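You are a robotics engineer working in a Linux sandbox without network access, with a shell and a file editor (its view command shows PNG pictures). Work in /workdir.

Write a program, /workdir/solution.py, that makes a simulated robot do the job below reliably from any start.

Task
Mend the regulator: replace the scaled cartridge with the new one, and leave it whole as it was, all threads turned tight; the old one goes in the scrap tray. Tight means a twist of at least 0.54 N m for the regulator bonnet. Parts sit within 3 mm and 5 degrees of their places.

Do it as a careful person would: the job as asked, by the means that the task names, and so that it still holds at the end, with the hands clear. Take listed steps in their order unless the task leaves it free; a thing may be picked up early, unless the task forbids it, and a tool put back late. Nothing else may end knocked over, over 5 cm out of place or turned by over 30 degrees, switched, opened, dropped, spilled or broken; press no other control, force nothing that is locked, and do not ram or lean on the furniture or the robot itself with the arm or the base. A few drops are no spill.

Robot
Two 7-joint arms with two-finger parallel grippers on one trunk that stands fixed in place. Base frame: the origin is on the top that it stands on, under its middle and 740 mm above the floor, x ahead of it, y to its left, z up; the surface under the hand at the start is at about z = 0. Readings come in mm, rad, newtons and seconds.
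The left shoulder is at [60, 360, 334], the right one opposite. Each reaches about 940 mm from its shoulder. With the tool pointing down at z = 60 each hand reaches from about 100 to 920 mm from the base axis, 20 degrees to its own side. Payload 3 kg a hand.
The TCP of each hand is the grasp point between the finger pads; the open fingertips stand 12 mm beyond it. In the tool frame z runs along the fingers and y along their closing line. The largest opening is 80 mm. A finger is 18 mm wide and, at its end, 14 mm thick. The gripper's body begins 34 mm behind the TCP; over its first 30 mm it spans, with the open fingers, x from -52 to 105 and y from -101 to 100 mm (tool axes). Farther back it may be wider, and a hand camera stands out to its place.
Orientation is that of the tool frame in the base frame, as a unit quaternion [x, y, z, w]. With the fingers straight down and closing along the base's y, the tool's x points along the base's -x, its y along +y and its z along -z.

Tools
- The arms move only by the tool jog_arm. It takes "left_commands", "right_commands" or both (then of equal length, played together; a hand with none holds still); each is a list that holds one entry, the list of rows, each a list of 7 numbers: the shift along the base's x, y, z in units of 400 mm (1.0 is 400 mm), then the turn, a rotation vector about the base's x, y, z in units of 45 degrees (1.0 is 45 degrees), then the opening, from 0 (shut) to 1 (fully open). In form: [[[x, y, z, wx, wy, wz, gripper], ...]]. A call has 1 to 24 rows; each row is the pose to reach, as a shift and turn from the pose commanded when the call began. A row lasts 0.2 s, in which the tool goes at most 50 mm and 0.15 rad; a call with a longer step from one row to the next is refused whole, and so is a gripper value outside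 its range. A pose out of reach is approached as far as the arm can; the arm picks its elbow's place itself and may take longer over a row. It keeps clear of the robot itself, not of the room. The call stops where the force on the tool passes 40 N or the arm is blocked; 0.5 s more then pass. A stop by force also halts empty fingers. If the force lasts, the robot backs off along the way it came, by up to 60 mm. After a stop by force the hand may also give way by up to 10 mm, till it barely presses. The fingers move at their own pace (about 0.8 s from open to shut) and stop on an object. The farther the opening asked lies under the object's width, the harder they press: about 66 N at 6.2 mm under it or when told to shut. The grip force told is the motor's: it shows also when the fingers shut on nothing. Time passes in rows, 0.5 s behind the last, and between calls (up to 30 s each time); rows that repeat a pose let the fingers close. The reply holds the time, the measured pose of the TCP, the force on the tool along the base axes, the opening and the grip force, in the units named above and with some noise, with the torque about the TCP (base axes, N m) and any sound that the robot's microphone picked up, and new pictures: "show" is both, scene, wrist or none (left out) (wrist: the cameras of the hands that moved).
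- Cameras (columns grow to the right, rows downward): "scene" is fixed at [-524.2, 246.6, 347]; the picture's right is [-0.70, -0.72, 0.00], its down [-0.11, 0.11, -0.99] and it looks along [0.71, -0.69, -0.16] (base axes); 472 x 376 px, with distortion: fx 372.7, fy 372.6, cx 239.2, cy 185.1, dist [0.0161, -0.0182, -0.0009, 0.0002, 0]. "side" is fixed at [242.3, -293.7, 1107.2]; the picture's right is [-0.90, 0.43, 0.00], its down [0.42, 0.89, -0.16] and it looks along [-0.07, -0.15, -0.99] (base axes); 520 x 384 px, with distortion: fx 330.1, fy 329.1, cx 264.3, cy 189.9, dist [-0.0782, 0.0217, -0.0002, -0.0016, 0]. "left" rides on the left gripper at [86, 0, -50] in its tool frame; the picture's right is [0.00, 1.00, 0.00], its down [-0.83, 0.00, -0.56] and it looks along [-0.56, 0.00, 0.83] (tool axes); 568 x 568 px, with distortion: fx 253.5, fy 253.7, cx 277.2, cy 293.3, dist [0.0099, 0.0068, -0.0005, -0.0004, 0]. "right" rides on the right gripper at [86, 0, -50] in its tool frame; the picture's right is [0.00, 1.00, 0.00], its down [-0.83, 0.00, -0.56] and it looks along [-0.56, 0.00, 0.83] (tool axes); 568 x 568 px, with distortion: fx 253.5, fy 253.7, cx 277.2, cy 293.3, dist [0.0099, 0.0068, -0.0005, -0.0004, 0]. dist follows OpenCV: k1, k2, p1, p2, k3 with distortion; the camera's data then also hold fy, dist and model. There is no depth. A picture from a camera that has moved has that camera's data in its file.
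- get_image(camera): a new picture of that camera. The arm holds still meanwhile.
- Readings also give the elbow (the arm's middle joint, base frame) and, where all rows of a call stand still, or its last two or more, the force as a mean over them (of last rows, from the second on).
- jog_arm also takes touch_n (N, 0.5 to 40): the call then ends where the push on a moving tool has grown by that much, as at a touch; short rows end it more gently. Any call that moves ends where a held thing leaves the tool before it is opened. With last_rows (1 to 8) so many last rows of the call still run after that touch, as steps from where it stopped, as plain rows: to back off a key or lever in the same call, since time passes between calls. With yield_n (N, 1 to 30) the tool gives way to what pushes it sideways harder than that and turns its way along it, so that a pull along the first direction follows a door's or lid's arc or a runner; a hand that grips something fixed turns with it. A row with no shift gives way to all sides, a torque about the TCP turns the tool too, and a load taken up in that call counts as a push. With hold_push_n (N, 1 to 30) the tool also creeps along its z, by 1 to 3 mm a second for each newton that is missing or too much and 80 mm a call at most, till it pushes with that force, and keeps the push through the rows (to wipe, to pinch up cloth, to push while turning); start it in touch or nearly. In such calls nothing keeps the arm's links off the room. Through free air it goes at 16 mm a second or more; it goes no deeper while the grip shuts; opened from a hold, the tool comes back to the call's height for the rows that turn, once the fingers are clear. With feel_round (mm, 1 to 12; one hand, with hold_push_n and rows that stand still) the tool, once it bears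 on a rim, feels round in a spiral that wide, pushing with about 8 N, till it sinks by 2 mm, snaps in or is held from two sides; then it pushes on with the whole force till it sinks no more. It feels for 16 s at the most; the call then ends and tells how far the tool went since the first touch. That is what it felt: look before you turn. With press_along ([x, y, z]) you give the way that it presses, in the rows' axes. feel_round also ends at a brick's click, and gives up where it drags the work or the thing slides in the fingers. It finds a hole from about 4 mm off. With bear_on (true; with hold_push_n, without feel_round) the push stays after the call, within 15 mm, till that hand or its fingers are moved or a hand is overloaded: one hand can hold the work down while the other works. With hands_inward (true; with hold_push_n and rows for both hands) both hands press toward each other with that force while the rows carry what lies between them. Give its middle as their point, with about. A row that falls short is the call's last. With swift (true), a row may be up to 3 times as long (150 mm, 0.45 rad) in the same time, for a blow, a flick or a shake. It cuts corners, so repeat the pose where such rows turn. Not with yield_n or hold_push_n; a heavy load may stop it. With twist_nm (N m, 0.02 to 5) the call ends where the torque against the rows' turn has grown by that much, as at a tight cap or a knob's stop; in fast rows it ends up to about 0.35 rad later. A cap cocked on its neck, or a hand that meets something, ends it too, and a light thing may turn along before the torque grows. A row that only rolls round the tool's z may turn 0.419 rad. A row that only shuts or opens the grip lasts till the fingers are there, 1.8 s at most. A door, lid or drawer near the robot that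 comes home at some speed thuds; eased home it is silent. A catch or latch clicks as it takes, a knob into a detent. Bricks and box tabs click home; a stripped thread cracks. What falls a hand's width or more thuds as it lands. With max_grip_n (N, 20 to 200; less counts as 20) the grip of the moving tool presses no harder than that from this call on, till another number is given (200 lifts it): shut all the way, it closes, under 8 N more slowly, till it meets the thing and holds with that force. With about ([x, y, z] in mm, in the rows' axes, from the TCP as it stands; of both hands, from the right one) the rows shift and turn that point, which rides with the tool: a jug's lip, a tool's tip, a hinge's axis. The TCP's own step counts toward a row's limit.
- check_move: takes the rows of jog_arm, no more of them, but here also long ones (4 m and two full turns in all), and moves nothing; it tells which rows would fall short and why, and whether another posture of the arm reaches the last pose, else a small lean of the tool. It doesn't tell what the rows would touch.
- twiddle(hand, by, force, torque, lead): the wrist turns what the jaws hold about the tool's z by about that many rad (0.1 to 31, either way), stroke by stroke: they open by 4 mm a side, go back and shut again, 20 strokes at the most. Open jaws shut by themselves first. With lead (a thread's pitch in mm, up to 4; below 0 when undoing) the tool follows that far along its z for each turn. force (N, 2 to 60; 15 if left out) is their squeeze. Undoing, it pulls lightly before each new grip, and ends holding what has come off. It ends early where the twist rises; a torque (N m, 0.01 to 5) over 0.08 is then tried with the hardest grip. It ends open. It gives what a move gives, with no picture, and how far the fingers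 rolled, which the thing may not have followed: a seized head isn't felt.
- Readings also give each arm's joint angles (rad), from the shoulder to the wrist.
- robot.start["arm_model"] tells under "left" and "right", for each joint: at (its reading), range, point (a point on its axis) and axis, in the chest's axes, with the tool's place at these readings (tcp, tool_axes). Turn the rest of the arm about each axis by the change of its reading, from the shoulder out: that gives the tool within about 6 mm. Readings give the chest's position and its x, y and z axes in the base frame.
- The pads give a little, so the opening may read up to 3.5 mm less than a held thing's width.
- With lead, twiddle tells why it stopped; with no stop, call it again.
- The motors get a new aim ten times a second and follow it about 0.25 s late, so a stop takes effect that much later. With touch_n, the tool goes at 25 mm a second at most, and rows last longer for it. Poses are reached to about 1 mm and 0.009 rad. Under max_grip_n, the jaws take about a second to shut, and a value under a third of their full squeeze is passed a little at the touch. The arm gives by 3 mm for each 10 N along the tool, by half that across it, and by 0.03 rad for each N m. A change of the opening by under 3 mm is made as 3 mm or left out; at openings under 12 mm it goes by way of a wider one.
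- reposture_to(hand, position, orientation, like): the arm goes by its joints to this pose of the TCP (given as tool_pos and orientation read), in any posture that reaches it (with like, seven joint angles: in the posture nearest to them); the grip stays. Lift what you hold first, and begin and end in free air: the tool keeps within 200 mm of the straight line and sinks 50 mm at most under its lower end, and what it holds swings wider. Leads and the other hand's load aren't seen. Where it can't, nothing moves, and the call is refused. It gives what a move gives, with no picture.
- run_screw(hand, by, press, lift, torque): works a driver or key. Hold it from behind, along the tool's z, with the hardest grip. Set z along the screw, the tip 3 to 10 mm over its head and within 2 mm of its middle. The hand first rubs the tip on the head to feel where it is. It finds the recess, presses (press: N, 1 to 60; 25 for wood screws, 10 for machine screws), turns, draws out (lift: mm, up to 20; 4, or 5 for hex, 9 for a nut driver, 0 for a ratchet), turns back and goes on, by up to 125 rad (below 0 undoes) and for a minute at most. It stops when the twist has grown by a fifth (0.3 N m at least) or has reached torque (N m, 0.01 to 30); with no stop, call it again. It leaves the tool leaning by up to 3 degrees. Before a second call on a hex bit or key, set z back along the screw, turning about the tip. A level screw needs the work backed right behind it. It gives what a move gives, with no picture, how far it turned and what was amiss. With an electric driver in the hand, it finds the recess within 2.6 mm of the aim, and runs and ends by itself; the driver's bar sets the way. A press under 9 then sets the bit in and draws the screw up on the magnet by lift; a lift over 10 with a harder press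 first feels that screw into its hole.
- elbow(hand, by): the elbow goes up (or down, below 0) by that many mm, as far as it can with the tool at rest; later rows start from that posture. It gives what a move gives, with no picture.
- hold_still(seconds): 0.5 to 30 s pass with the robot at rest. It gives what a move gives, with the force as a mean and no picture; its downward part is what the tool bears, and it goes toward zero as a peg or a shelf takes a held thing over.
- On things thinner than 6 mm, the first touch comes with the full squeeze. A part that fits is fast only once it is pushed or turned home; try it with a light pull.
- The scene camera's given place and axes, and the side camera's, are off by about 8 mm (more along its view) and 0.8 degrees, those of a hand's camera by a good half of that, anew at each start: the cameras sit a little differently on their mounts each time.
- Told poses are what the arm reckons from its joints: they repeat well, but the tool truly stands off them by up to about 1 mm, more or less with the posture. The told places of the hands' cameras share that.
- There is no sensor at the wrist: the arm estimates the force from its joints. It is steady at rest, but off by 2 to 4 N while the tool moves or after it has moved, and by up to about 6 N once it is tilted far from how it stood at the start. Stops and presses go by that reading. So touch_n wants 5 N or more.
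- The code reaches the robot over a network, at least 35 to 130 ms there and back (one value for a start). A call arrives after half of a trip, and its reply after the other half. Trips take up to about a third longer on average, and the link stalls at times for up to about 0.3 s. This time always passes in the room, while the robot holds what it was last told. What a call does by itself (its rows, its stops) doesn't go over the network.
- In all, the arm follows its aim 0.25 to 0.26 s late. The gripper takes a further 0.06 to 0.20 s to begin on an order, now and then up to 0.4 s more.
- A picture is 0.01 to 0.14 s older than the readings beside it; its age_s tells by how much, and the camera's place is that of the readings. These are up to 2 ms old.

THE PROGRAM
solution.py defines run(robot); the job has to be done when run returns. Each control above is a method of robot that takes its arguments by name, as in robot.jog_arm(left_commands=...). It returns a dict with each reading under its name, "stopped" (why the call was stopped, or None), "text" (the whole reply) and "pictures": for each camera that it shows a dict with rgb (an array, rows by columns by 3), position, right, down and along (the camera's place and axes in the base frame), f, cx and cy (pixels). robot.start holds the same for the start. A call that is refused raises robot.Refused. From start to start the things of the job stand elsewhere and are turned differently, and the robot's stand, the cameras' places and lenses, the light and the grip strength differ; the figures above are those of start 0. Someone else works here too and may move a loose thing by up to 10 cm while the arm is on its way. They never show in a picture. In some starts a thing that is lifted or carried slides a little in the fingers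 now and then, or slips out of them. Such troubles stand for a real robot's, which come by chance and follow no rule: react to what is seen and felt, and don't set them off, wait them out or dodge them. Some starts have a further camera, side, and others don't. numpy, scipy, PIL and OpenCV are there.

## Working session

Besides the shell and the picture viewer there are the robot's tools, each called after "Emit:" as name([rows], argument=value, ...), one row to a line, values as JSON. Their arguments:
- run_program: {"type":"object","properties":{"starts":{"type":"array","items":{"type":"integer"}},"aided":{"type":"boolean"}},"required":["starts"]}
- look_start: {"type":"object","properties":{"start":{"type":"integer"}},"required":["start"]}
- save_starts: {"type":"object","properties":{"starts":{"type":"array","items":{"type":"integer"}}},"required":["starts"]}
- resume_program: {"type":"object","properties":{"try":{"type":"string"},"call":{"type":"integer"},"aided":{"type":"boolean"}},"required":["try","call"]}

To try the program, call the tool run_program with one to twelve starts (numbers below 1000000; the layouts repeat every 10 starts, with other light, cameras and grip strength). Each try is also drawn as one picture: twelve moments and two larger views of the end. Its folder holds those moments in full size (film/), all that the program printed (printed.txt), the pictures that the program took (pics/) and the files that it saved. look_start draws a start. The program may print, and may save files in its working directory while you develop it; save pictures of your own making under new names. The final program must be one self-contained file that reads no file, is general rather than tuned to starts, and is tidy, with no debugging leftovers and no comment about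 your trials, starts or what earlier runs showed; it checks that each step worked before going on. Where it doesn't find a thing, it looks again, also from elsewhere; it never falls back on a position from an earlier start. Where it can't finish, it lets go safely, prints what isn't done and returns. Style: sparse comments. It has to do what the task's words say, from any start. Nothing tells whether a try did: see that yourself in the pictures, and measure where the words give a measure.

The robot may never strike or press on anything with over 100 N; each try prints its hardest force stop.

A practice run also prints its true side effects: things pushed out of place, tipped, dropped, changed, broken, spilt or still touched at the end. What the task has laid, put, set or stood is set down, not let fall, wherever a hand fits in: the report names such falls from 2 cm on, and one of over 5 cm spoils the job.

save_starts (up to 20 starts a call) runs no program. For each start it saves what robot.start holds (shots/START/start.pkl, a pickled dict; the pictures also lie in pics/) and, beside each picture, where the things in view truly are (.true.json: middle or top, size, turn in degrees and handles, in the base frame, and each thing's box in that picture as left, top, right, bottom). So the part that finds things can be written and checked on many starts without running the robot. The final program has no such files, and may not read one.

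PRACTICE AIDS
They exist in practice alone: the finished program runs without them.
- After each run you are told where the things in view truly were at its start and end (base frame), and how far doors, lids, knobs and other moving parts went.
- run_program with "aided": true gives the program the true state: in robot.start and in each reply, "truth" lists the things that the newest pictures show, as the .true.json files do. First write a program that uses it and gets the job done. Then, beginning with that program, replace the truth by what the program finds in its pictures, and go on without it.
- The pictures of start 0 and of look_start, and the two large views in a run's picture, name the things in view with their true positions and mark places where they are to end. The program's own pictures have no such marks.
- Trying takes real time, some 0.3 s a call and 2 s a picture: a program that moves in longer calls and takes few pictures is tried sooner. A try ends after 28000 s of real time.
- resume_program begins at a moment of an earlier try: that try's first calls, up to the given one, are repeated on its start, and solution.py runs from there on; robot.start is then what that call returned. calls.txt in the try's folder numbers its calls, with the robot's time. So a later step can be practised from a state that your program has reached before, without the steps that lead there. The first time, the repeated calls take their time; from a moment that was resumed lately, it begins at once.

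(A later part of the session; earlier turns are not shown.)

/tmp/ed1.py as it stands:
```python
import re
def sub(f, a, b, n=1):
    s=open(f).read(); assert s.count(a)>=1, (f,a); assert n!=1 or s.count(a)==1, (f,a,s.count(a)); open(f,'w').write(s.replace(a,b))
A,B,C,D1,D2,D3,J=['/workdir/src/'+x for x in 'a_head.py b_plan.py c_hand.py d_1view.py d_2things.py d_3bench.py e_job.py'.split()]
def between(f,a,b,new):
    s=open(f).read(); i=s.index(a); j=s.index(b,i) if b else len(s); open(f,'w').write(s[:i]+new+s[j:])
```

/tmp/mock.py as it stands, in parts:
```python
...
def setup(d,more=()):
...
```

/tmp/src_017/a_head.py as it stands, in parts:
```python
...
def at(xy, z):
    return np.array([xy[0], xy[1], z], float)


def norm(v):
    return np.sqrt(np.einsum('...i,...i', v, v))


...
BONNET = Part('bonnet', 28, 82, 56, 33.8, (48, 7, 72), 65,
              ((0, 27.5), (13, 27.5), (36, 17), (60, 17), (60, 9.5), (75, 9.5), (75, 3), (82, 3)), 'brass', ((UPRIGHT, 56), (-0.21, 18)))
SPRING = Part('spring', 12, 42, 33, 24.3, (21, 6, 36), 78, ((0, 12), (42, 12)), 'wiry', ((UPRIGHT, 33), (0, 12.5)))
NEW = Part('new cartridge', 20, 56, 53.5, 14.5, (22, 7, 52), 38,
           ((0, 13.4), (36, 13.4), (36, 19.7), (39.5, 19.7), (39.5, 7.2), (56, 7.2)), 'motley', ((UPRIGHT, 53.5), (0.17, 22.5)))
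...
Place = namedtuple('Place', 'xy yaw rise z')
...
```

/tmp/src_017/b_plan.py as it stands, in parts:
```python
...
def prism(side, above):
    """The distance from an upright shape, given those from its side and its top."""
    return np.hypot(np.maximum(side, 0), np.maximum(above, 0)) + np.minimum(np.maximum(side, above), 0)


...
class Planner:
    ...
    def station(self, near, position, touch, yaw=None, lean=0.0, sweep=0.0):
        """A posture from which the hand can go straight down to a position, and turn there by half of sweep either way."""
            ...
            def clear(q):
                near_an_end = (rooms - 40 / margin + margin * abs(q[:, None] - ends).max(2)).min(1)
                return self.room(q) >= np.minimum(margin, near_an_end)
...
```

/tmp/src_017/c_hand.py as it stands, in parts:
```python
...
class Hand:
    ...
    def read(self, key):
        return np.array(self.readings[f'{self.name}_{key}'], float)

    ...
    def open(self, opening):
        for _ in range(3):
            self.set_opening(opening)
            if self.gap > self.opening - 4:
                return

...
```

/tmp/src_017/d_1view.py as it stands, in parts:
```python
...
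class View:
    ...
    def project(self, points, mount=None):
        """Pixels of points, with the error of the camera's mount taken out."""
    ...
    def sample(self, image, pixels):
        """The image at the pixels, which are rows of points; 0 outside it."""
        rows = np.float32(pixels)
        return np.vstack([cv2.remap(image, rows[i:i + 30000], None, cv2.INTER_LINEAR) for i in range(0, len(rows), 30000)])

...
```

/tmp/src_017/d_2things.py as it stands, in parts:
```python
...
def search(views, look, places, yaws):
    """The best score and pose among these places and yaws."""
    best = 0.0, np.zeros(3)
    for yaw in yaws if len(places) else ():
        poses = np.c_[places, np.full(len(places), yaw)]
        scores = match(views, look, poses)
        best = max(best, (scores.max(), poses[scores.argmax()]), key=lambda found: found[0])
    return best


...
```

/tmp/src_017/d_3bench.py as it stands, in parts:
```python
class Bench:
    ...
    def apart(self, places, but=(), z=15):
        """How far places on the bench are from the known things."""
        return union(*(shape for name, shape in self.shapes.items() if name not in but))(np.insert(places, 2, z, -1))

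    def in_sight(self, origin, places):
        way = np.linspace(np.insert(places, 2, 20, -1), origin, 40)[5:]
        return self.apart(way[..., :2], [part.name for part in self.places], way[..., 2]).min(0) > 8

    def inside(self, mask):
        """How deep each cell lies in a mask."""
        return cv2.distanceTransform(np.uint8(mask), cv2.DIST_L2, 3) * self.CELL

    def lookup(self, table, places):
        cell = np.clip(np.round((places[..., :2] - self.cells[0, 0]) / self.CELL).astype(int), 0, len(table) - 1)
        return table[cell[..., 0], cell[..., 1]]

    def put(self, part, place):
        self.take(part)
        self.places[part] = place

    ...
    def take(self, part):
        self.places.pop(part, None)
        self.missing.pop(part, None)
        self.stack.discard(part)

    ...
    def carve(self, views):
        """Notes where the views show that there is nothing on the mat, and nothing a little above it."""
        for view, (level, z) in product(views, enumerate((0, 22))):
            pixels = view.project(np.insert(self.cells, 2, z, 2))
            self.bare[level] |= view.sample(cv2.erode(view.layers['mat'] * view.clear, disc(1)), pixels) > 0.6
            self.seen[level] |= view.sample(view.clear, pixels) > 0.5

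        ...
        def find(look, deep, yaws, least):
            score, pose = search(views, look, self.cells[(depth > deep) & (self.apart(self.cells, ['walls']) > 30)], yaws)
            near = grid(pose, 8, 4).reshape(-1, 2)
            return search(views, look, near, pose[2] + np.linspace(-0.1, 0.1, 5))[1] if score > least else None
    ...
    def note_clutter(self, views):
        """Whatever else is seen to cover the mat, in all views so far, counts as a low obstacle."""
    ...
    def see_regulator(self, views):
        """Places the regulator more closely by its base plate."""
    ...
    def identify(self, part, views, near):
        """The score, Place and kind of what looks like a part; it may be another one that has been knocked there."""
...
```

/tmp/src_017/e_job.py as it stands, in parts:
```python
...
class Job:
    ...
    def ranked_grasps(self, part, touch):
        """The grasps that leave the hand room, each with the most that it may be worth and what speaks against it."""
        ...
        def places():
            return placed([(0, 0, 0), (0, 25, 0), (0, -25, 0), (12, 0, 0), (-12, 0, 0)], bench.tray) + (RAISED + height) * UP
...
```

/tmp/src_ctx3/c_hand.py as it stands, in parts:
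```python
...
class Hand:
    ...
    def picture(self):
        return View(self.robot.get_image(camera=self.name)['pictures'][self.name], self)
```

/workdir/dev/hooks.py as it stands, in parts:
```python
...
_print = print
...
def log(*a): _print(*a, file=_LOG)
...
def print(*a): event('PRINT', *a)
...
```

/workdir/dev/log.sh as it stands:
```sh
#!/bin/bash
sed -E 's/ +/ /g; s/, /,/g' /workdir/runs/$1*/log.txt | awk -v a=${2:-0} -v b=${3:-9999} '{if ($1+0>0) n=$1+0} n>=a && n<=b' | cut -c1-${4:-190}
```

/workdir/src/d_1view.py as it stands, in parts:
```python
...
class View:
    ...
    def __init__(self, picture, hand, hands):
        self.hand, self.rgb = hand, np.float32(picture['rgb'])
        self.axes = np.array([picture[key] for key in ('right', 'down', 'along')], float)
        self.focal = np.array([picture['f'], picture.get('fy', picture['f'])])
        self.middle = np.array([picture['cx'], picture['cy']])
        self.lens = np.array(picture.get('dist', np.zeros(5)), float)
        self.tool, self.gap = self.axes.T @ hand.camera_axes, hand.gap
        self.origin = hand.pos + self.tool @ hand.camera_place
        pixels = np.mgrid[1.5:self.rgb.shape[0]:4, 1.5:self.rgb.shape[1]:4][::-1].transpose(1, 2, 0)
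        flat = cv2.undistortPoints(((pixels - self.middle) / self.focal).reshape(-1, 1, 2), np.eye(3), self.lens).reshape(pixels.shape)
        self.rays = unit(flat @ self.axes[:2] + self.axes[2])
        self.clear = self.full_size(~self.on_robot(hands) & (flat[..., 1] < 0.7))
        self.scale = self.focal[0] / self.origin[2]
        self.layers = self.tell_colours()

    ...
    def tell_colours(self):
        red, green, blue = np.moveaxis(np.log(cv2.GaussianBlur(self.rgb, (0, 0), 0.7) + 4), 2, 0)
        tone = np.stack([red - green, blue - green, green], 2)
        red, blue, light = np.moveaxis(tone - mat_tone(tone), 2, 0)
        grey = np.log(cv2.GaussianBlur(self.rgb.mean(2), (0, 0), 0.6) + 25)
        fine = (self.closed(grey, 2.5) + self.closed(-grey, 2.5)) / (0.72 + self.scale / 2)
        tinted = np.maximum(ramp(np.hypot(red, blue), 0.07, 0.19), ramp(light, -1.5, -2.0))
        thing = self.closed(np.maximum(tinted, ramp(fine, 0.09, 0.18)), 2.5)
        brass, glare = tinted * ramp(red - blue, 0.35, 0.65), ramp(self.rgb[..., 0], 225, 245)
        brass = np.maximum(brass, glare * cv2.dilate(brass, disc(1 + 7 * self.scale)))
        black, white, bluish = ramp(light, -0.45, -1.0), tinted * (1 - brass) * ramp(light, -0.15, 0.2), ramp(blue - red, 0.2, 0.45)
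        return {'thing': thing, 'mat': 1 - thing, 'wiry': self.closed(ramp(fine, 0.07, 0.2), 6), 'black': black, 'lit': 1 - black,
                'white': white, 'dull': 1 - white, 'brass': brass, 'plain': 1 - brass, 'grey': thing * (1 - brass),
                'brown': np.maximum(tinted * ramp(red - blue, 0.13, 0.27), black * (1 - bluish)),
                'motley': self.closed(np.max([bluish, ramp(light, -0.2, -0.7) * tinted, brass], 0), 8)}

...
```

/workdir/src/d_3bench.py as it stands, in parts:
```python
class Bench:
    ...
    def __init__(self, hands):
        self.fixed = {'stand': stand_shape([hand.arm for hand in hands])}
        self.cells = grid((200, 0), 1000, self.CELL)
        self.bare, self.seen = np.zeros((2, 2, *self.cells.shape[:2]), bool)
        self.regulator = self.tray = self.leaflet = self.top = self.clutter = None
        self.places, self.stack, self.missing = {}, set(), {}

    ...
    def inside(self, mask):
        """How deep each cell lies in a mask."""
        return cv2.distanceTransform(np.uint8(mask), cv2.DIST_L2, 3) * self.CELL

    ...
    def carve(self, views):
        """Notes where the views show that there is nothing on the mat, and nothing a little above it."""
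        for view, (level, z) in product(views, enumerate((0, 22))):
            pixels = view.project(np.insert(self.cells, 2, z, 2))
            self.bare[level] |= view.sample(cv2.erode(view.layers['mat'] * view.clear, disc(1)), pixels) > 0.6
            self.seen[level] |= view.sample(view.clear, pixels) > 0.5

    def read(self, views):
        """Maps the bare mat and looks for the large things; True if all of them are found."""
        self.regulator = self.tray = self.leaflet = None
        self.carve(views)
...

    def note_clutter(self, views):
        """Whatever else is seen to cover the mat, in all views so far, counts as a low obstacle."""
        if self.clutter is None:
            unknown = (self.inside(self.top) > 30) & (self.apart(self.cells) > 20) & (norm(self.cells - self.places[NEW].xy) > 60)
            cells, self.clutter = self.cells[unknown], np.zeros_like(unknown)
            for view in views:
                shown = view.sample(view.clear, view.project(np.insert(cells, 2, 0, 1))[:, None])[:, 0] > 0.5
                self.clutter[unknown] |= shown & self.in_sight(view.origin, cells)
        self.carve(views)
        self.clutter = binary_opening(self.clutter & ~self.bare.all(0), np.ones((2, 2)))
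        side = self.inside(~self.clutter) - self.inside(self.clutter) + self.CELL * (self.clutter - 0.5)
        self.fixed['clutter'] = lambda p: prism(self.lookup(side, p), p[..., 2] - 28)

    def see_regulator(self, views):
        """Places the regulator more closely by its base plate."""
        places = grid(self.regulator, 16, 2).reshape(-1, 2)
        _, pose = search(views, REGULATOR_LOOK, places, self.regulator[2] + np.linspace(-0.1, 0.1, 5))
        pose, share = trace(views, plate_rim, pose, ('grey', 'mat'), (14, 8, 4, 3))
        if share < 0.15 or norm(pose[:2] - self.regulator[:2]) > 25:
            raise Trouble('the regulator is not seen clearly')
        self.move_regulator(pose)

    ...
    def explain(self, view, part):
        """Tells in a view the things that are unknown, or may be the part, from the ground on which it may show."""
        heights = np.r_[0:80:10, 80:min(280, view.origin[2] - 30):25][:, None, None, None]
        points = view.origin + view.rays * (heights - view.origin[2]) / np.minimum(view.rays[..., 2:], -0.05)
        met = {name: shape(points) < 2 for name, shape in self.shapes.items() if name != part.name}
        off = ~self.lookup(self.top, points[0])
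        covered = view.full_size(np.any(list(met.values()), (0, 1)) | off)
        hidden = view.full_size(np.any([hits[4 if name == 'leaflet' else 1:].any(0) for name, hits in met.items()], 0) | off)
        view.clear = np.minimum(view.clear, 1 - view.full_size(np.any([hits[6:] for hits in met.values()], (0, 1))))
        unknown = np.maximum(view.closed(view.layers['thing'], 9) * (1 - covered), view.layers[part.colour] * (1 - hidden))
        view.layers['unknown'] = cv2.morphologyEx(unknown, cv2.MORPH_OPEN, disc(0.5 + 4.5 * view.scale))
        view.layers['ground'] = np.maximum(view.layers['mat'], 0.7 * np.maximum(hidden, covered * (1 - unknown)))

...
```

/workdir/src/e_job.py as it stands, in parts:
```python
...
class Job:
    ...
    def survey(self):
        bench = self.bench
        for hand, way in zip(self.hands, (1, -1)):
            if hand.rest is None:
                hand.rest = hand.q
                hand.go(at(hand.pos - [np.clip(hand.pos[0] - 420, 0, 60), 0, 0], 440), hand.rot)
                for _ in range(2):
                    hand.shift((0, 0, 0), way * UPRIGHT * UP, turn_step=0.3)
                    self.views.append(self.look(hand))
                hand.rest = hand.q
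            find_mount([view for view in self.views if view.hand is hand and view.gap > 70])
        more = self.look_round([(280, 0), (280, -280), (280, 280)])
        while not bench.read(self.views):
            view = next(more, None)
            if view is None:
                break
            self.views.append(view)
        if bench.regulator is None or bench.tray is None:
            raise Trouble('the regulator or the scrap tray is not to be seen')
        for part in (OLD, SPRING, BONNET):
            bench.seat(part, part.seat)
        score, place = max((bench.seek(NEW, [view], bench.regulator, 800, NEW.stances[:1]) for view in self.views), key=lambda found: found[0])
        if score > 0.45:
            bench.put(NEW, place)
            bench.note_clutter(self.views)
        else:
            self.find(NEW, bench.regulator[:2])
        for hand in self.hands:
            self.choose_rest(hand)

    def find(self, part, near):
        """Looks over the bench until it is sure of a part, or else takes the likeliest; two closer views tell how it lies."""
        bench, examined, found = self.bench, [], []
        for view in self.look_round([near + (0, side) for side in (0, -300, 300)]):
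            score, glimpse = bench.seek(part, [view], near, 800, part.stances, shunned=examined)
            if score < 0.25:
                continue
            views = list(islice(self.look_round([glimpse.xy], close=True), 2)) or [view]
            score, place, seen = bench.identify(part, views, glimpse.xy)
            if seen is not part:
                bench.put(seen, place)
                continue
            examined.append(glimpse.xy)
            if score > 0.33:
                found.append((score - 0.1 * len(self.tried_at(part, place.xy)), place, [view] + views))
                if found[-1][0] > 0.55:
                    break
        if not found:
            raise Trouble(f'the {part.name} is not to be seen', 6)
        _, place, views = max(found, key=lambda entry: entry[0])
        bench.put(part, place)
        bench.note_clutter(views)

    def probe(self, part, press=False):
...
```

```bash
cd /workdir; cat > /tmp/p5.py <<'EOF'
exec(open('/tmp/ed1.py').read())
sub(D1,"self.hand, self.rgb = hand, np.float32(picture['rgb'])","self.hand, self.rgb = hand, np.asarray(picture['rgb'])")
sub(D1,"        red, green, blue = np.moveaxis(np.log(cv2.GaussianBlur(self.rgb, (0, 0), 0.7)","        red, green, blue = np.moveaxis(np.log(cv2.GaussianBlur(np.float32(self.rgb), (0, 0), 0.7)")
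sub(D1,"self.rgb.mean(2)","self.rgb.mean(2, np.float32)")
between(D2,"    for yaw in yaws if len(places) else ():","        scores = match",'''    for yaw, first in product(yaws, range(0, len(places), 2000)):
        poses = np.insert(np.float64(places[first:first + 2000]), 2, yaw, 1)
''')
sub(D3,"met = {name: shape(points) < 2 for name","met = {name: np.array([shape(level) < 2 for level in points]) for name")
between(D3,"    def note_clutter(","    def see_regulator(",'''    def note_clutter(self, views):
        """Whatever else these views show on the mat counts as a low obstacle."""
        unknown = (self.inside(self.top) > 30) & (self.apart(self.cells) > 20) & (norm(self.cells - self.places[NEW].xy) > 60)
        cells = self.cells[unknown]
        for view in views:
            shown = view.sample(view.clear, view.project(np.insert(cells, 2, 0, 1))[:, None])[:, 0] > 0.5
            self.clutter[unknown] |= shown & self.in_sight(view.origin, cells)
        self.carve(views)

''')
sub(D3,"""            self.seen[level] |= view.sample(view.clear, pixels) > 0.5
""","""            self.seen[level] |= view.sample(view.clear, pixels) > 0.5
        self.clutter = binary_opening(self.clutter & ~self.bare.all(0), np.ones((2, 2)))
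        side = self.inside(~self.clutter) - self.inside(self.clutter) + self.CELL * (self.clutter - 0.5)
        self.fixed['clutter'] = lambda p: prism(self.lookup(side, p), p[..., 2] - 28)
""")
sub(D3,"        self.regulator = self.tray = self.leaflet = self.top = self.clutter = None\n","        self.clutter = np.zeros_like(self.bare[0])\n        self.regulator = self.tray = self.leaflet = self.top = None\n")
sub(J,"""            bench.put(NEW, place)
            bench.note_clutter(self.views)
        else:
            self.find(NEW, bench.regulator[:2])
""","""            bench.put(NEW, place)
        else:
            self.find(NEW, bench.regulator[:2])
        bench.note_clutter(self.views)
        self.views.clear()
""")
sub(J,"""            score, place, seen = bench.identify(part, views, glimpse.xy)
""","""            bench.carve([view] + views)
            score, place, seen = bench.identify(part, views, glimpse.xy)
""")
sub(J,"place.xy)), place, [view] + views))","place.xy)), place))")
sub(J,"""        _, place, views = max(found, key=lambda entry: entry[0])
        bench.put(part, place)
        bench.note_clutter(views)
""","""        bench.put(part, max(found, key=lambda entry: entry[0])[1])
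""")
EOF
python3 /tmp/p5.py; grep -n "len(places)" src/d_2things.py; sed -i 's/b=rebuild(r); rss/b=rebuild(r); b.V=None; rss/' /tmp/mem1.py; rm -f /tmp/cache_017*; python3 /tmp/mem1.py; python3 - <<'EOF'
import numpy as np, cv2
print(cv2.distanceTransform(np.ones((250,250),np.uint8),cv2.DIST_L2,3).max())
EOF
grep -c INJECT runs/017*/log.txt | tr '\n' ' '
```

```text
109:    for yaw, first in product(yaws, range(0, len(places), 2000)):
import peak 92 now 92 traced peak 0 cur 0
run peak 112 now 112 traced peak 18 cur 18
view peak 157 now 157 traced peak 58 cur 34
rebuild peak 367 now 269 traced peak 249 cur 36
explain peak 367 now 269 traced peak 53 cur 39
(np.float32(0.51545095), Place(xy=array([  -5., -229.]), yaw=np.float64(0.0), rise=1.5707963267948966, z=np.float64(56.0)))
seek peak 367 now 270 traced peak 59 cur 39
(np.float32(0.56124943), Place(xy=array([  -6., -217.]), yaw=np.float64(0.0), rise=1.5707963267948966, z=np.float64(53.5)))
identify peak 367 now 270 traced peak 96 cur 39
station peak 367 now 271 traced peak 52 cur 39
path peak 367 now 271 traced peak 47 cur 39
3.4028235e+38
runs/017_start100/log.txt:4 runs/017_start101/log.txt:3 runs/017_start102/log.txt:5 runs/017_start103/log.txt:4 runs/017_start104/log.txt:5 runs/017_start105/log.txt:1 runs/017_start106/log.txt:6 runs/017_start107/log.txt:3 runs/017_start108/log.txt:6 runs/017_start109/log.txt:6 runs/017_start110/log.txt:6 runs/017_start111/log.txt:3 d_3bench:37: RuntimeWarning: overflow encountered in multiply
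```

```bash
cd /workdir; for s in 102 106 108 109 111; do echo == $s; grep '^!!' runs/017_start$s/log.txt | grep -v 'heard\|MOVED\|slipped out' | sed -E 's/ +/ /g; s/, /,/g' | cut -c4-140; done
```

```text
== 102
64 INJECT bonnet [ 300.6 -200.6 214.8]
87 FIND bonnet [ 142. -100. 21.] -0.2 true [140.0,-99.0,22.0] 103 n 87 rel [-161. 101. 22.]
95 INJECT spring [337.5 -63.7 214.7]
110 FIND spring [194. 93. 12.] 0.0 true [193.0,93.0,13.0] 90 n 110 rel [-108. 293. 13.]
128 INJECT old cartridge [ 299.1 -154.5 271.8]
164 FIND old cartridge [ 374. -198. 18.] 0.2 true [372.0,-196.0,18.0] 80 n 164 rel [71. 4. 18.]
164 TROUBLE the old cartridge is out of clear reach
187 FIND old cartridge [ 374. -199. 18.] 0.2 true [372.0,-196.0,18.0] 80 n 187 rel [71. 4. 18.]
187 TROUBLE the old cartridge is out of clear reach
195 FIND old cartridge [ 375. -198. 18.] 0.2 true [372.0,-196.0,18.0] 80 n 195 rel [71. 4. 18.]
195 TROUBLE the old cartridge is out of clear reach
203 FIND old cartridge [ 375. -198. 18.] 0.2 true [372.0,-196.0,18.0] 80 n 203 rel [71. 4. 18.]
203 TROUBLE the old cartridge is out of clear reach
211 FIND old cartridge [ 375. -197. 18.] 0.2 true [372.0,-196.0,18.0] 80 n 211 rel [71. 4. 18.]
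211 TROUBLE the old cartridge is out of clear reach
PRINT Not done,as the old cartridge is out of clear reach: put the old cartridge in the scrap tray.
251 INJECT spring [202.6 87.2 140.5]
268 FIND spring [195. 90. 21.] 1.6 true [195.0,91.0,21.0] 0 n 268 rel [-106. 291. 21.]
305 INJECT bonnet [ 150.3 -107.8 215.1]
322 FIND bonnet [150. -96. 21.] -0.2 true [149.0,-95.0,22.0] 103 n 322 rel [-152. 105. 22.]
END t972 calls 400 cpu 194
== 106
64 INJECT bonnet [200.5 150.6 215.2]
88 FIND bonnet [ 379. -102. 21.] -0.2 true [378.0,-100.0,22.0] 103 n 88 rel [ 177. -250. 22.]
97 INJECT spring [203.1 39.8 228.7]
119 FIND spring [ 203. -128. 12.] 0.0 true [204.0,-128.0,13.0] 90 n 119 rel [ 3. -278. 13.]
134 INJECT old cartridge [166.1 55.1 182.3]
249 FIND old cartridge [170. 32. 18.] 0.2 true [172.0,45.0,36.0] 10 n 249 rel [ -29. -105. 36.]
253 TROUBLE the old cartridge is not where it was
362 FIND old cartridge [170. 26. 18.] 0.2 true [172.0,45.0,36.0] 10 n 362 rel [ -29. -105. 36.]
366 TROUBLE the old cartridge is not where it was
456 FIND old cartridge [112. 294. 18.] 0.2 true [172.0,45.0,36.0] 10 n 456 rel [ -29. -105. 36.]
456 TROUBLE the old cartridge is out of clear reach
484 FIND old cartridge [100. 276. 18.] 0.2 true [172.0,45.0,36.0] 10 n 484 rel [ -29. -105. 36.]
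484 TROUBLE the old cartridge is out of clear reach
590 FIND old cartridge [169. 47. 23.] 0.2 true [172.0,45.0,36.0] 10 n 590 rel [ -29. -105. 36.]
594 TROUBLE the old cartridge has been moved
601 TROUBLE the old cartridge is not where it was
654 FIND old cartridge [170. 45. 32.] 1.6 true [172.0,45.0,36.0] 10 n 654 rel [ -29. -105. 36.]
663 TROUBLE the old cartridge has been moved
669 TROUBLE the old cartridge has been moved
674 TROUBLE the old cartridge has been moved
685 TROUBLE the old cartridge has been moved
689 TROUBLE the old cartridge has been moved
PRINT Not done,as the old cartridge has been moved: put the old cartridge in the scrap tray.
701 INJECT new cartridge [293.9 193.4 215.1]
720 FIND new cartridge [397. 179. 18.] 0.2 true [396.0,182.0,18.0] 80 n 720 rel [195. 32. 18.]
758 TROUBLE the spring is not where it was
773 FIND spring [ 204. -128. 12.] 0.0 true [204.0,-128.0,13.0] 90 n 773 rel [ 3. -278. 13.]
787 INJECT spring [ 203.6 -115.3 139.9]
803 FIND spring [ 206. -123. 21.] 1.6 true [206.0,-121.0,21.0] 0 n 803 rel [ 5. -271. 21.]
844 INJECT bonnet [354. 11.2 209.4]
862 FIND bonnet [509. 348. 21.] -0.2 true [509.0,349.0,22.0] 103 n 862 rel [308. 199. 22.]
882 TROUBLE the bonnet cannot be taken all the way
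903 TROUBLE the bonnet cannot be taken all the way
921 TROUBLE the bonnet cannot be taken all the way
940 TROUBLE the bonnet cannot be taken all the way
END t3119 calls 1017 cpu 721
== 108
63 INJECT bonnet [ 249.7 -200.6 215.1]
110 INJECT spring [ 250.9 -199.7 214.9]
130 FIND spring [ 315. -164. 21.] 1.6 true [311.0,-164.0,24.0] 17 n 130 rel [60. 36. 24.]
143 INJECT old cartridge [ 250.7 -200.1 215. ]
175 FIND old cartridge [ 423. -392. 18.] 0.2 true [424.0,-391.0,18.0] 80 n 175 rel [ 173. -191. 18.]
181 TROUBLE the old cartridge is not where it was
192 FIND old cartridge [ 425. -396. 18.] 0.2 true [424.0,-391.0,18.0] 80 n 192 rel [ 173. -191. 18.]
233 INJECT new cartridge [ 269.8 -399.7 214.8]
280 FIND new cartridge [ 318. -544. 18.] 0.2 true [318.0,-543.0,18.0] 80 n 280 rel [ 67. -343. 18.]
326 INJECT spring [ 315.9 -164.8 140.1]
345 FIND spring [ 343. -142. 12.] 0.0 true [341.0,-142.0,13.0] 90 n 345 rel [90. 58. 13.]
366 TROUBLE the spring cannot be taken all the way
374 TROUBLE the spring has been moved
397 TROUBLE the spring cannot be taken all the way
418 TROUBLE the spring cannot be taken all the way
439 TROUBLE the spring cannot be taken all the way
460 TROUBLE the spring cannot be taken all the way
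481 TROUBLE the spring cannot be taken all the way
502 TROUBLE the spring cannot be taken all the way
522 TROUBLE the spring cannot be taken all the way
542 TROUBLE the spring cannot be taken all the way
589 INJECT bonnet [222.5 -7.5 215.6]
618 FIND bonnet [ 150. -248. 21.] -0.2 true [151.0,-246.0,22.0] 103 n 618 rel [-100. -46. 22.]
618 TROUBLE the bonnet is out of clear reach
631 FIND bonnet [ 150. -248. 21.] -0.2 true [151.0,-246.0,22.0] 103 n 631 rel [-100. -46. 22.]
631 TROUBLE the bonnet is out of clear reach
644 FIND bonnet [ 150. -247. 21.] -0.2 true [151.0,-246.0,22.0] 103 n 644 rel [-100. -46. 22.]
644 TROUBLE the bonnet is out of clear reach
657 FIND bonnet [ 150. -248. 21.] -0.2 true [151.0,-246.0,22.0] 103 n 657 rel [-100. -46. 22.]
657 TROUBLE the bonnet is out of clear reach
670 FIND bonnet [ 151. -247. 21.] -0.2 true [151.0,-246.0,22.0] 103 n 670 rel [-100. -46. 22.]
670 TROUBLE the bonnet is out of clear reach
PRINT Stopped,as the bonnet is out of clear reach. Not done: screw the bonnet on tight; move the hands clear.
END t1777 calls 670 cpu 430
== 109
63 INJECT bonnet [ 250.1 -200.7 215.1]
84 FIND bonnet [404. -65. 21.] -0.2 true [404.0,-63.0,22.0] 103 n 84 rel [152. 138. 22.]
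93 INJECT spring [419.2 99.9 186.6]
116 FIND spring [310. 204. 12.] 0.0 true [309.0,204.0,13.0] 90 n 116 rel [ 56. 405. 13.]
126 INJECT old cartridge [ 250.9 -201. 214.6]
155 FIND old cartridge [ 17. -65. 18.] 0.2 true [15.0,-62.0,18.0] 80 n 155 rel [-237. 137. 18.]
155 TROUBLE the old cartridge is out of clear reach
163 FIND old cartridge [ 17. -65. 18.] 0.2 true [15.0,-62.0,18.0] 80 n 163 rel [-237. 137. 18.]
163 TROUBLE the old cartridge is out of clear reach
171 FIND old cartridge [ 17. -65. 18.] 0.2 true [15.0,-62.0,18.0] 80 n 171 rel [-237. 137. 18.]
171 TROUBLE the old cartridge is out of clear reach
179 FIND old cartridge [ 7. -66. 18.] 0.2 true [15.0,-62.0,18.0] 80 n 179 rel [-237. 137. 18.]
189 TROUBLE the old cartridge is not where it was
206 FIND old cartridge [ 17. -67. 18.] 0.2 true [15.0,-62.0,18.0] 80 n 206 rel [-237. 137. 18.]
218 h>lift>pick>approach>feel ["right hand out of reach,approached as far as the arm can: row 6 (row 6: the arm would meet the robot's bo
220 TROUBLE the fingers did not find the old cartridge
292 _jf>find>visit>travel>_hs REFUSED it found no way there; nothing moved
314 FIND old cartridge [ 16. -66. 18.] 0.2 true [15.0,-62.0,18.0] 80 n 314 rel [-237. 137. 18.]
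314 TROUBLE the old cartridge is out of clear reach
335 FIND old cartridge [ 17. -64. 18.] 0.2 true [15.0,-62.0,18.0] 80 n 335 rel [-237. 137. 18.]
335 TROUBLE the old cartridge is out of clear reach
PRINT Not done,as the old cartridge is out of clear reach: put the old cartridge in the scrap tray.
349 TROUBLE the new cartridge is not where it was
374 FIND new cartridge [ 352. -382. 28.] 1.6 true [353.0,-381.0,28.0] 0 n 374 rel [ 103. -180. 28.]
391 INJECT new cartridge [ 351.7 -380.7 215.3]
409 FIND new cartridge [ 335. -343. 28.] 1.6 true [336.0,-342.0,28.0] 0 n 409 rel [ 85. -141. 28.]
454 INJECT spring [322.9 201.8 140.2]
467 FIND spring [279. 208. 21.] 1.6 true [278.0,209.0,21.0] 0 n 467 rel [ 25. 410. 21.]
503 TROUBLE the bonnet is out of clear reach
513 FIND bonnet [398. 12. 21.] -0.2 true [398.0,14.0,21.0] 102 n 513 rel [146. 215. 21.]
526 INJECT bonnet [403.4 48.9 140.1]
540 FIND bonnet [386. -51. 21.] -0.2 true [387.0,-50.0,22.0] 103 n 540 rel [135. 151. 22.]
553 TROUBLE the fingers did not find the bonnet
566 FIND bonnet [419. -61. 21.] -0.2 true [421.0,-60.0,21.0] 102 n 566 rel [169. 141. 21.]
587 TROUBLE the bonnet cannot be taken all the way
590 TROUBLE the bonnet has been moved
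END t1691 calls 688 cpu 437
== 111
63 INJECT bonnet [ 301.7 -149. 215.3]
83 FIND bonnet [ 430. -136. 41.] 1.6 true [430.0,-137.0,41.0] 0 n 83 rel [129. 13. 41.]
90 INJECT spring [ 300.8 -149.5 214.7]
112 FIND spring [435. -96. 12.] 0.0 true [434.0,-96.0,13.0] 90 n 112 rel [133. 54. 13.]
125 INJECT old cartridge [ 300.6 -150.1 139.8]
175 TROUBLE the new cartridge has been moved
202 TROUBLE the spring is out of clear reach
211 FIND spring [436. -95. 12.] 0.0 true [434.0,-96.0,13.0] 90 n 211 rel [133. 54. 13.]
211 TROUBLE the spring is out of clear reach
223 FIND spring [435. -96. 12.] 0.0 true [434.0,-96.0,13.0] 90 n 223 rel [133. 54. 13.]
223 TROUBLE the spring is out of clear reach
235 FIND spring [435. -97. 12.] 0.0 true [434.0,-96.0,13.0] 90 n 235 rel [133. 54. 13.]
235 TROUBLE the spring is out of clear reach
247 FIND spring [435. -96. 12.] 0.0 true [434.0,-96.0,13.0] 90 n 247 rel [133. 54. 13.]
247 TROUBLE the spring is out of clear reach
259 FIND spring [435. -96. 12.] 0.0 true [434.0,-96.0,13.0] 90 n 259 rel [133. 54. 13.]
259 TROUBLE the spring is out of clear reach
PRINT Stopped,as the spring is out of clear reach. Not done: fit the spring; screw the bonnet on tight; move the hands clear.
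END t657 calls 259 cpu 142
```

```bash
cd /workdir; python3 - <<'EOF'
exec(open('/tmp/ed1.py').read())
sub(D3,"return cv2.distanceTransform(np.uint8(mask), cv2.DIST_L2, 3) * self.CELL","return np.minimum(cv2.distanceTransform(np.uint8(mask), cv2.DIST_L2, 3), len(mask)) * self.CELL")
EOF
dev/log.sh 017_start108 374 420 150 | grep '#\|!!' | head -90
```

```text
 # find_part spring 0.91 [ 391.73 -327.23 6.88 0. ] true [382.0,-335.0,12.0] 90 -56.0
 # find_part spring 0.00 None true [382.0,-335.0,12.0] 90 -56.0
 # trace [ 391.85 -328.38 6.84] 0.99
!! 374 TROUBLE the spring has been moved
 # station l [ 391.85 -328.38 14. ] yaw 6.84 lean 0.00 sweep 0.0 room 33
 # station l [ 251.03 -199.88 111. ] yaw 2.79 lean -1.57 sweep 0.0 room -35
 # station r [ 391.85 -328.38 14. ] yaw 6.84 lean 0.00 sweep 0.0 room 30
 # station r [ 251.03 -199.88 111. ] yaw -0.33 lean -1.57 sweep 0.0 room 0
 # station l [ 381.69 -334.76 16.5 ] yaw 6.84 lean 0.00 sweep 0.0 room 40
 # find_part spring 0.94 [ 390.85 -328.38 6.91 0. ] true [382.0,-335.0,12.0] 90 -56.0
 # find_part spring 0.08 [ 255.85 -320.38 6.34 0. ] true [382.0,-335.0,12.0] 90 -56.0
 # trace [ 392.38 -328.85 6.88] 1.00
 # find_part spring 0.93 [ 391.38 -327.85 6.94 0. ] true [382.0,-335.0,12.0] 90 -56.0
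 # find_part spring 0.05 [ 288.38 -324.85 6.38 0. ] true [382.0,-335.0,12.0] 90 -56.0
 # trace [ 391.65 -328.87 6.89] 0.93
 # station l [192. 88. 17.] yaw 1.15 lean 0.00 sweep 0.0 room 22
 # station l [368. 312. 17.] yaw -1.06 lean 0.00 sweep 0.0 room 11
 # station l [ 368. -280. 17.] yaw 0.60 lean 0.00 sweep 0.0 room 17
 # station l [ 144. -104. 17.] yaw -0.11 lean 0.00 sweep 0.0 room 26
!! 397 TROUBLE the spring cannot be taken all the way
 # station l [ 155.64 -105.8 14. ] yaw 6.17 lean 0.00 sweep 0.0 room 15
 # station l [ 251.03 -199.88 111. ] yaw -0.34 lean -1.57 sweep 0.0 room -0
 # station r [ 155.64 -105.8 14. ] yaw 6.17 lean 0.00 sweep 0.0 room -2
 # station l [ 143.73 -104.4 16.5 ] yaw 6.17 lean 0.00 sweep 0.0 room 26
 # find_part spring 0.95 [ 156.64 -106.8 6.23 0. ] true [144.0,-104.0,12.0] 90 -96.0
 # find_part spring 0.31 [ 211.64 -193.8 5.28 0. ] true [144.0,-104.0,12.0] 90 -96.0
 # trace [ 155.98 -106.99 6.18] 1.00
 # find_part spring 0.77 [ 155.98 -105.99 6.18 0. ] true [144.0,-104.0,12.0] 90 -96.0
 # find_part spring 0.22 [ 227.98 -197.99 6.04 0. ] true [144.0,-104.0,12.0] 90 -96.0
 # trace [ 155.53 -106.15 6.2 ] 0.87
 # station l [192. 88. 17.] yaw -0.85 lean 0.00 sweep 0.0 room 22
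 # station l [368. 312. 17.] yaw 1.10 lean 0.00 sweep 0.0 room 6
 # station l [ 368. -280. 17.] yaw 0.60 lean 0.00 sweep 0.0 room 17
 # station l [ 320. -392. 17.] yaw -0.38 lean 0.00 sweep 0.0 room 1
 # station l [320. 264. 17.] yaw 0.77 lean 0.00 sweep 0.0 room 2
 # station l [ 80. -120. 17.] yaw 2.43 lean 0.00 sweep 0.0 room 28
!! 418 TROUBLE the spring cannot be taken all the way
 # station l [ 70.39 -112.46 14. ] yaw 8.72 lean 0.00 sweep 0.0 room 22
 # station l [ 251.03 -199.88 111. ] yaw -0.36 lean -1.57 sweep 0.0 room -1
 # station r [ 70.39 -112.46 14. ] yaw 8.72 lean 0.00 sweep 0.0 room -3686
 # station l [ 79.53 -120.23 16.5 ] yaw 8.72 lean 0.00 sweep 0.0 room 28
```

```bash
cd /workdir; dev/log.sh 017_start108 617 619 150 | grep '#\|!!' | awk '{print $3,$NF}' | sort | uniq -c | sort -k1,1nr | head -20;  dev/log.sh 017_start108 617 619 150 | head -30; cat /tmp/m5.py
```

```text
     19 r -inf
      3 l -36
      2 bonnet -54.0
      2 l -28
      2 l -41
      2 old -49.0
      1 FIND 22.]
      1 TROUBLE reach
      1 l -0
      1 l -16
      1 l -18
      1 l -25
      1 l -29
      1 l -3
      1 l -35
      1 l -38
      1 l -39
      1 l -44
      1 l -55
      1 l -7
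617 _jf>find>visit>travel>_hs r t1580 [158.7,-104.5,399.9] y-90.2 F [-0.4,-2.3,1.7] T 0.0 g 47.7 dev 0.01 
618 screw_on>fit>recall>_jf>find PIC p72 
 # find_part bonnet 0.77 [ 157.03 -234.88 1.05 -0.21] true [151.0,-246.0,22.0] 103 -54.0
 # find_part bonnet 0.11 [ 206.03 -242.88 0. -0.21] true [151.0,-246.0,22.0] 103 -54.0
 # find_part old cartridge 0.51 [ 147.03 -210.88 2.03 0.17] true [71.0,-656.0,22.0] 80 -49.0
 # find_part old cartridge 0.14 [ 209.03 -226.88 0. 0.17] true [71.0,-656.0,22.0] 80 -49.0
!! 618 FIND bonnet [ 150. -248. 21.] -0.2 true [151.0,-246.0,22.0] 103 n 618 rel [-100. -46. 22.]
 # station l [ 133.66 -275.36 32.04] yaw 4.19 lean -0.30 sweep 0.0 room -18
 # station r [ 133.66 -275.36 32.04] yaw 0.00 lean -0.30 sweep 0.0 room -inf
 # station l [ 133.46 -275.69 32.13] yaw 4.19 lean -0.20 sweep 0.0 room -28
 # station r [ 133.46 -275.69 32.13] yaw 0.00 lean -0.20 sweep 0.0 room -inf
 # station l [ 133.85 -275.03 31.9 ] yaw 4.19 lean -0.40 sweep 0.0 room -8
 # station r [ 133.85 -275.03 31.9 ] yaw 0.00 lean -0.40 sweep 0.0 room -inf
 # station l [ 133.27 -276.03 32.19] yaw 4.19 lean -0.10 sweep 0.0 room -38
 # station r [ 133.27 -276.03 32.19] yaw 0.00 lean -0.10 sweep 0.0 room -inf
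 # station l [ 134.03 -274.72 31.72] yaw 4.19 lean -0.50 sweep 0.0 room -3
 # station r [ 134.03 -274.72 31.72] yaw 0.00 lean -0.50 sweep 0.0 room -inf
 # station l [ 133.25 -274.9 33.05] yaw 4.59 lean -0.30 sweep 0.0 room -36
 # station r [ 133.25 -274.9 33.05] yaw 0.00 lean -0.30 sweep 0.0 room -inf
 # station l [ 164.45 -221.63 19.7 ] yaw 0.65 lean -0.10 sweep 0.0 room -16
 # station r [ 164.45 -221.63 19.7 ] yaw 0.00 lean -0.10 sweep 0.0 room -inf
 # station l [ 133.19 -275.38 33.18] yaw 4.59 lean -0.20 sweep 0.0 room -44
 # station r [ 133.19 -275.38 33.18] yaw 0.00 lean -0.20 sweep 0.0 room -inf
 # station l [ 133.31 -274.42 32.88] yaw 4.59 lean -0.40 sweep 0.0 room -28
 # station r [ 133.31 -274.42 32.88] yaw 0.00 lean -0.40 sweep 0.0 room -inf
 # station l [ 154.31 -240.75 24.5 ] yaw 0.65 lean 0.30 sweep 0.0 room -36
 # station r [ 154.31 -240.75 24.5 ] yaw 0.00 lean 0.30 sweep 0.0 room -inf
 # station l [ 135.67 -274.41 32.09] yaw 0.65 lean 0.70 sweep 0.0 room -41
 # station r [ 135.67 -274.41 32.09] yaw 0.65 lean 0.70 sweep 0.0 room -31
 # station r [ 183.64 -281.52 38.98] yaw 0.00 lean 0.25 sweep 0.0 room -inf
exec(open('/tmp/m2.py').read())
import sys,re
L=[l for l in open(sys.argv[1]) if ' NO ' in l]; cur=None
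def parts_of(pl,q,touch):
    arm=pl.arm; balls=arm.balls(q,pl.opening); c,r=pl.others
    oth=(norm(balls[:,:,None]-c)-r).min(-1)-arm.radius-10; m=pl.used&(arm.link>1); pen=np.where(arm.link<6,12,0)
    g=(pl.gaps(balls,touch)-pen)[0]; o=(oth-pen)[0]; a,b=arm.pairs
    own=(norm(balls[:,a]-balls[:,b])-arm.radius[a]-arm.radius[b])[:,pl.used[b]].min()
    return 'room %.0f(L%d) other %.0f(L%d) own %.0f lim %.0f ag %.0f'%(g[m].min(),arm.link[m][g[m].argmin()],o[m].min(),arm.link[m][o[m].argmin()],own,250*np.minimum(q-arm.low,arm.high-q).min(),250*arm.agility(q)[0]-18)
for l in L:
    s=l.split()[0]
    if s!=cur:
        job=setup('015_start'+s,(8,9,10)); b=job.bench; cur=s; picks=[]; stub(job,picks)
    part={'bon':BONNET,'spr':SPRING,'old':OLD}[l.split()[1][:3]]; m=re.search(r'\[(.*)\] ([\d.]+)',l); xy=np.array(m.group(1).split(),float); yaw=float(m.group(2))
    job.tried_grasps=[]; place=Place(xy,yaw,*part.stances[1]); b.put(part,place); t=time.time()
    goals=[at(b.tray,22)] if part is OLD else [at(b.regulator,part.seat+part.hold)]
    G=job.ranked_grasps(part,[part.name])
    try: job.lift(part,goals,['tray' if part is OLD else 'regulator']); r='ok %.0f'%picks[-1][2].room
    except Trouble as e: r='NO'
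    _print(l[:l.index(']')+6],len(G),r,'%.0fs'%(time.time()-t),flush=True)
    if 0:
        b.put(part,place); O=[(job.station(h,grip_point(part,place,g),[part.name],yaw+g.turn,g.lean,opening=g.opening),h,g) for _,_,g in G[:8] for h in job.hands]
        st,h,g=max(O,key=lambda o:o[0].room); pl=job.planner(h,g.opening); qb=h.arm.solve(st.q,grip_point(part,place,g),down(st.yaw,g.lean),20)[0][0]
        _print('     ',h.name,'%.0f'%st.room,'lean',g.lean,'top',parts_of(pl,st.q,None),'| bottom',parts_of(pl,qb,[part.name]))
    b.take(part)
```

```bash
cd /workdir; cat /tmp/m2.py; cat > /tmp/m6.py <<'EOF'
exec(open('/tmp/m2.py').read())
job=setup('015_start48',(8,9,10)); b=job.bench
for part in (SPRING,NEW,BONNET):
    b.put(part,Place(np.array([260.,60]),0.3,*part.stances[1]))
    for m,h,g in job.ranked_grasps(part,[part.name]):
        if g.final is not None: _print(part.name,'%.0f'%m,'turn %.1f lean %.1f final %.2f'%(g.turn,g.lean,g.final),[round(job.station(h,at(b.regulator,part.seat+part.hold),['regulator'],lean=g.final).room) for h in job.hands])
    b.take(part)
EOF
python3 /tmp/m6.py 2>&1 | tail -20
```

```text
__name__='x'; exec(open('/tmp/mock.py').read())
def t2(job,part,xy,yaw,z=0,st=1):
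    t=time.time(); job.tried_grasps=[]; s=part.stances[st]; job.bench.put(part,Place(np.array(xy,float),yaw,s[0],s[1]+z))
    goals=[at(job.bench.tray,22)] if part is OLD else [at(job.bench.regulator,part.seat+part.hold)]
    n=len(job.ranked_grasps(part,[part.name])); t1=time.time()-t
    try: r=job.lift(part,goals,['tray' if part is OLD else 'regulator'])[1]; r=r and r.room
    except Trouble as e: r=e
    _print(part.name,xy,yaw,r,n,'%.1fs %.1fs'%(t1,time.time()-t),flush=True); job.bench.take(part)
def why(job,part,xy,yaw,z=0,top=8):
    s=part.stances[1]; place=Place(np.array(xy,float),yaw,s[0],s[1]+z); job.bench.put(part,place); out=[]
    for g in grasps(part,place):
        pl=job.planner(job.main,g.opening); S=dict(pl.shapes); P=grip_point(part,place,g),down(place.yaw+g.turn,g.lean)
        r=pl.hand_room(*P,[part.name]); d={}
        for k in S:
            pl.shapes={k:S[k]}; d[k]=round(pl.hand_room(*P,[part.name]))
        pl.shapes={}; b=round(pl.hand_room(*P,[part.name]))
        out.append((round(r,1),np.round([g.hold,g.opening,g.turn,g.lean],1).tolist(),b,{k:v for k,v in d.items() if v<min(b,15)}))
    for o in sorted(out,key=lambda o:-o[0])[:top]: _print(*o)
    job.bench.take(part)
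def stub(job,picks):
    job.pick=lambda *a: picks.append(a)
    job.visit=lambda h,st: picks.append((h,None,st)); job.descend=lambda *a: None
    for h in job.hands: h.set_opening=lambda *a: None; h.toward=lambda e,*a,**k: _print('      nudge',picks[-1][0].name,'%.0f'%picks[-1][2].room,np.round(picks[-1][2].xy),np.round(e),picks[-1][2].lean)
spring 17 turn 0.0 lean 0.0 final -1.57 [0, -1]
new cartridge 20 turn 0.0 lean 0.0 final -1.40 [-23, -23]
bonnet 17 turn 0.0 lean 0.0 final -1.78 [-49, -49]
```

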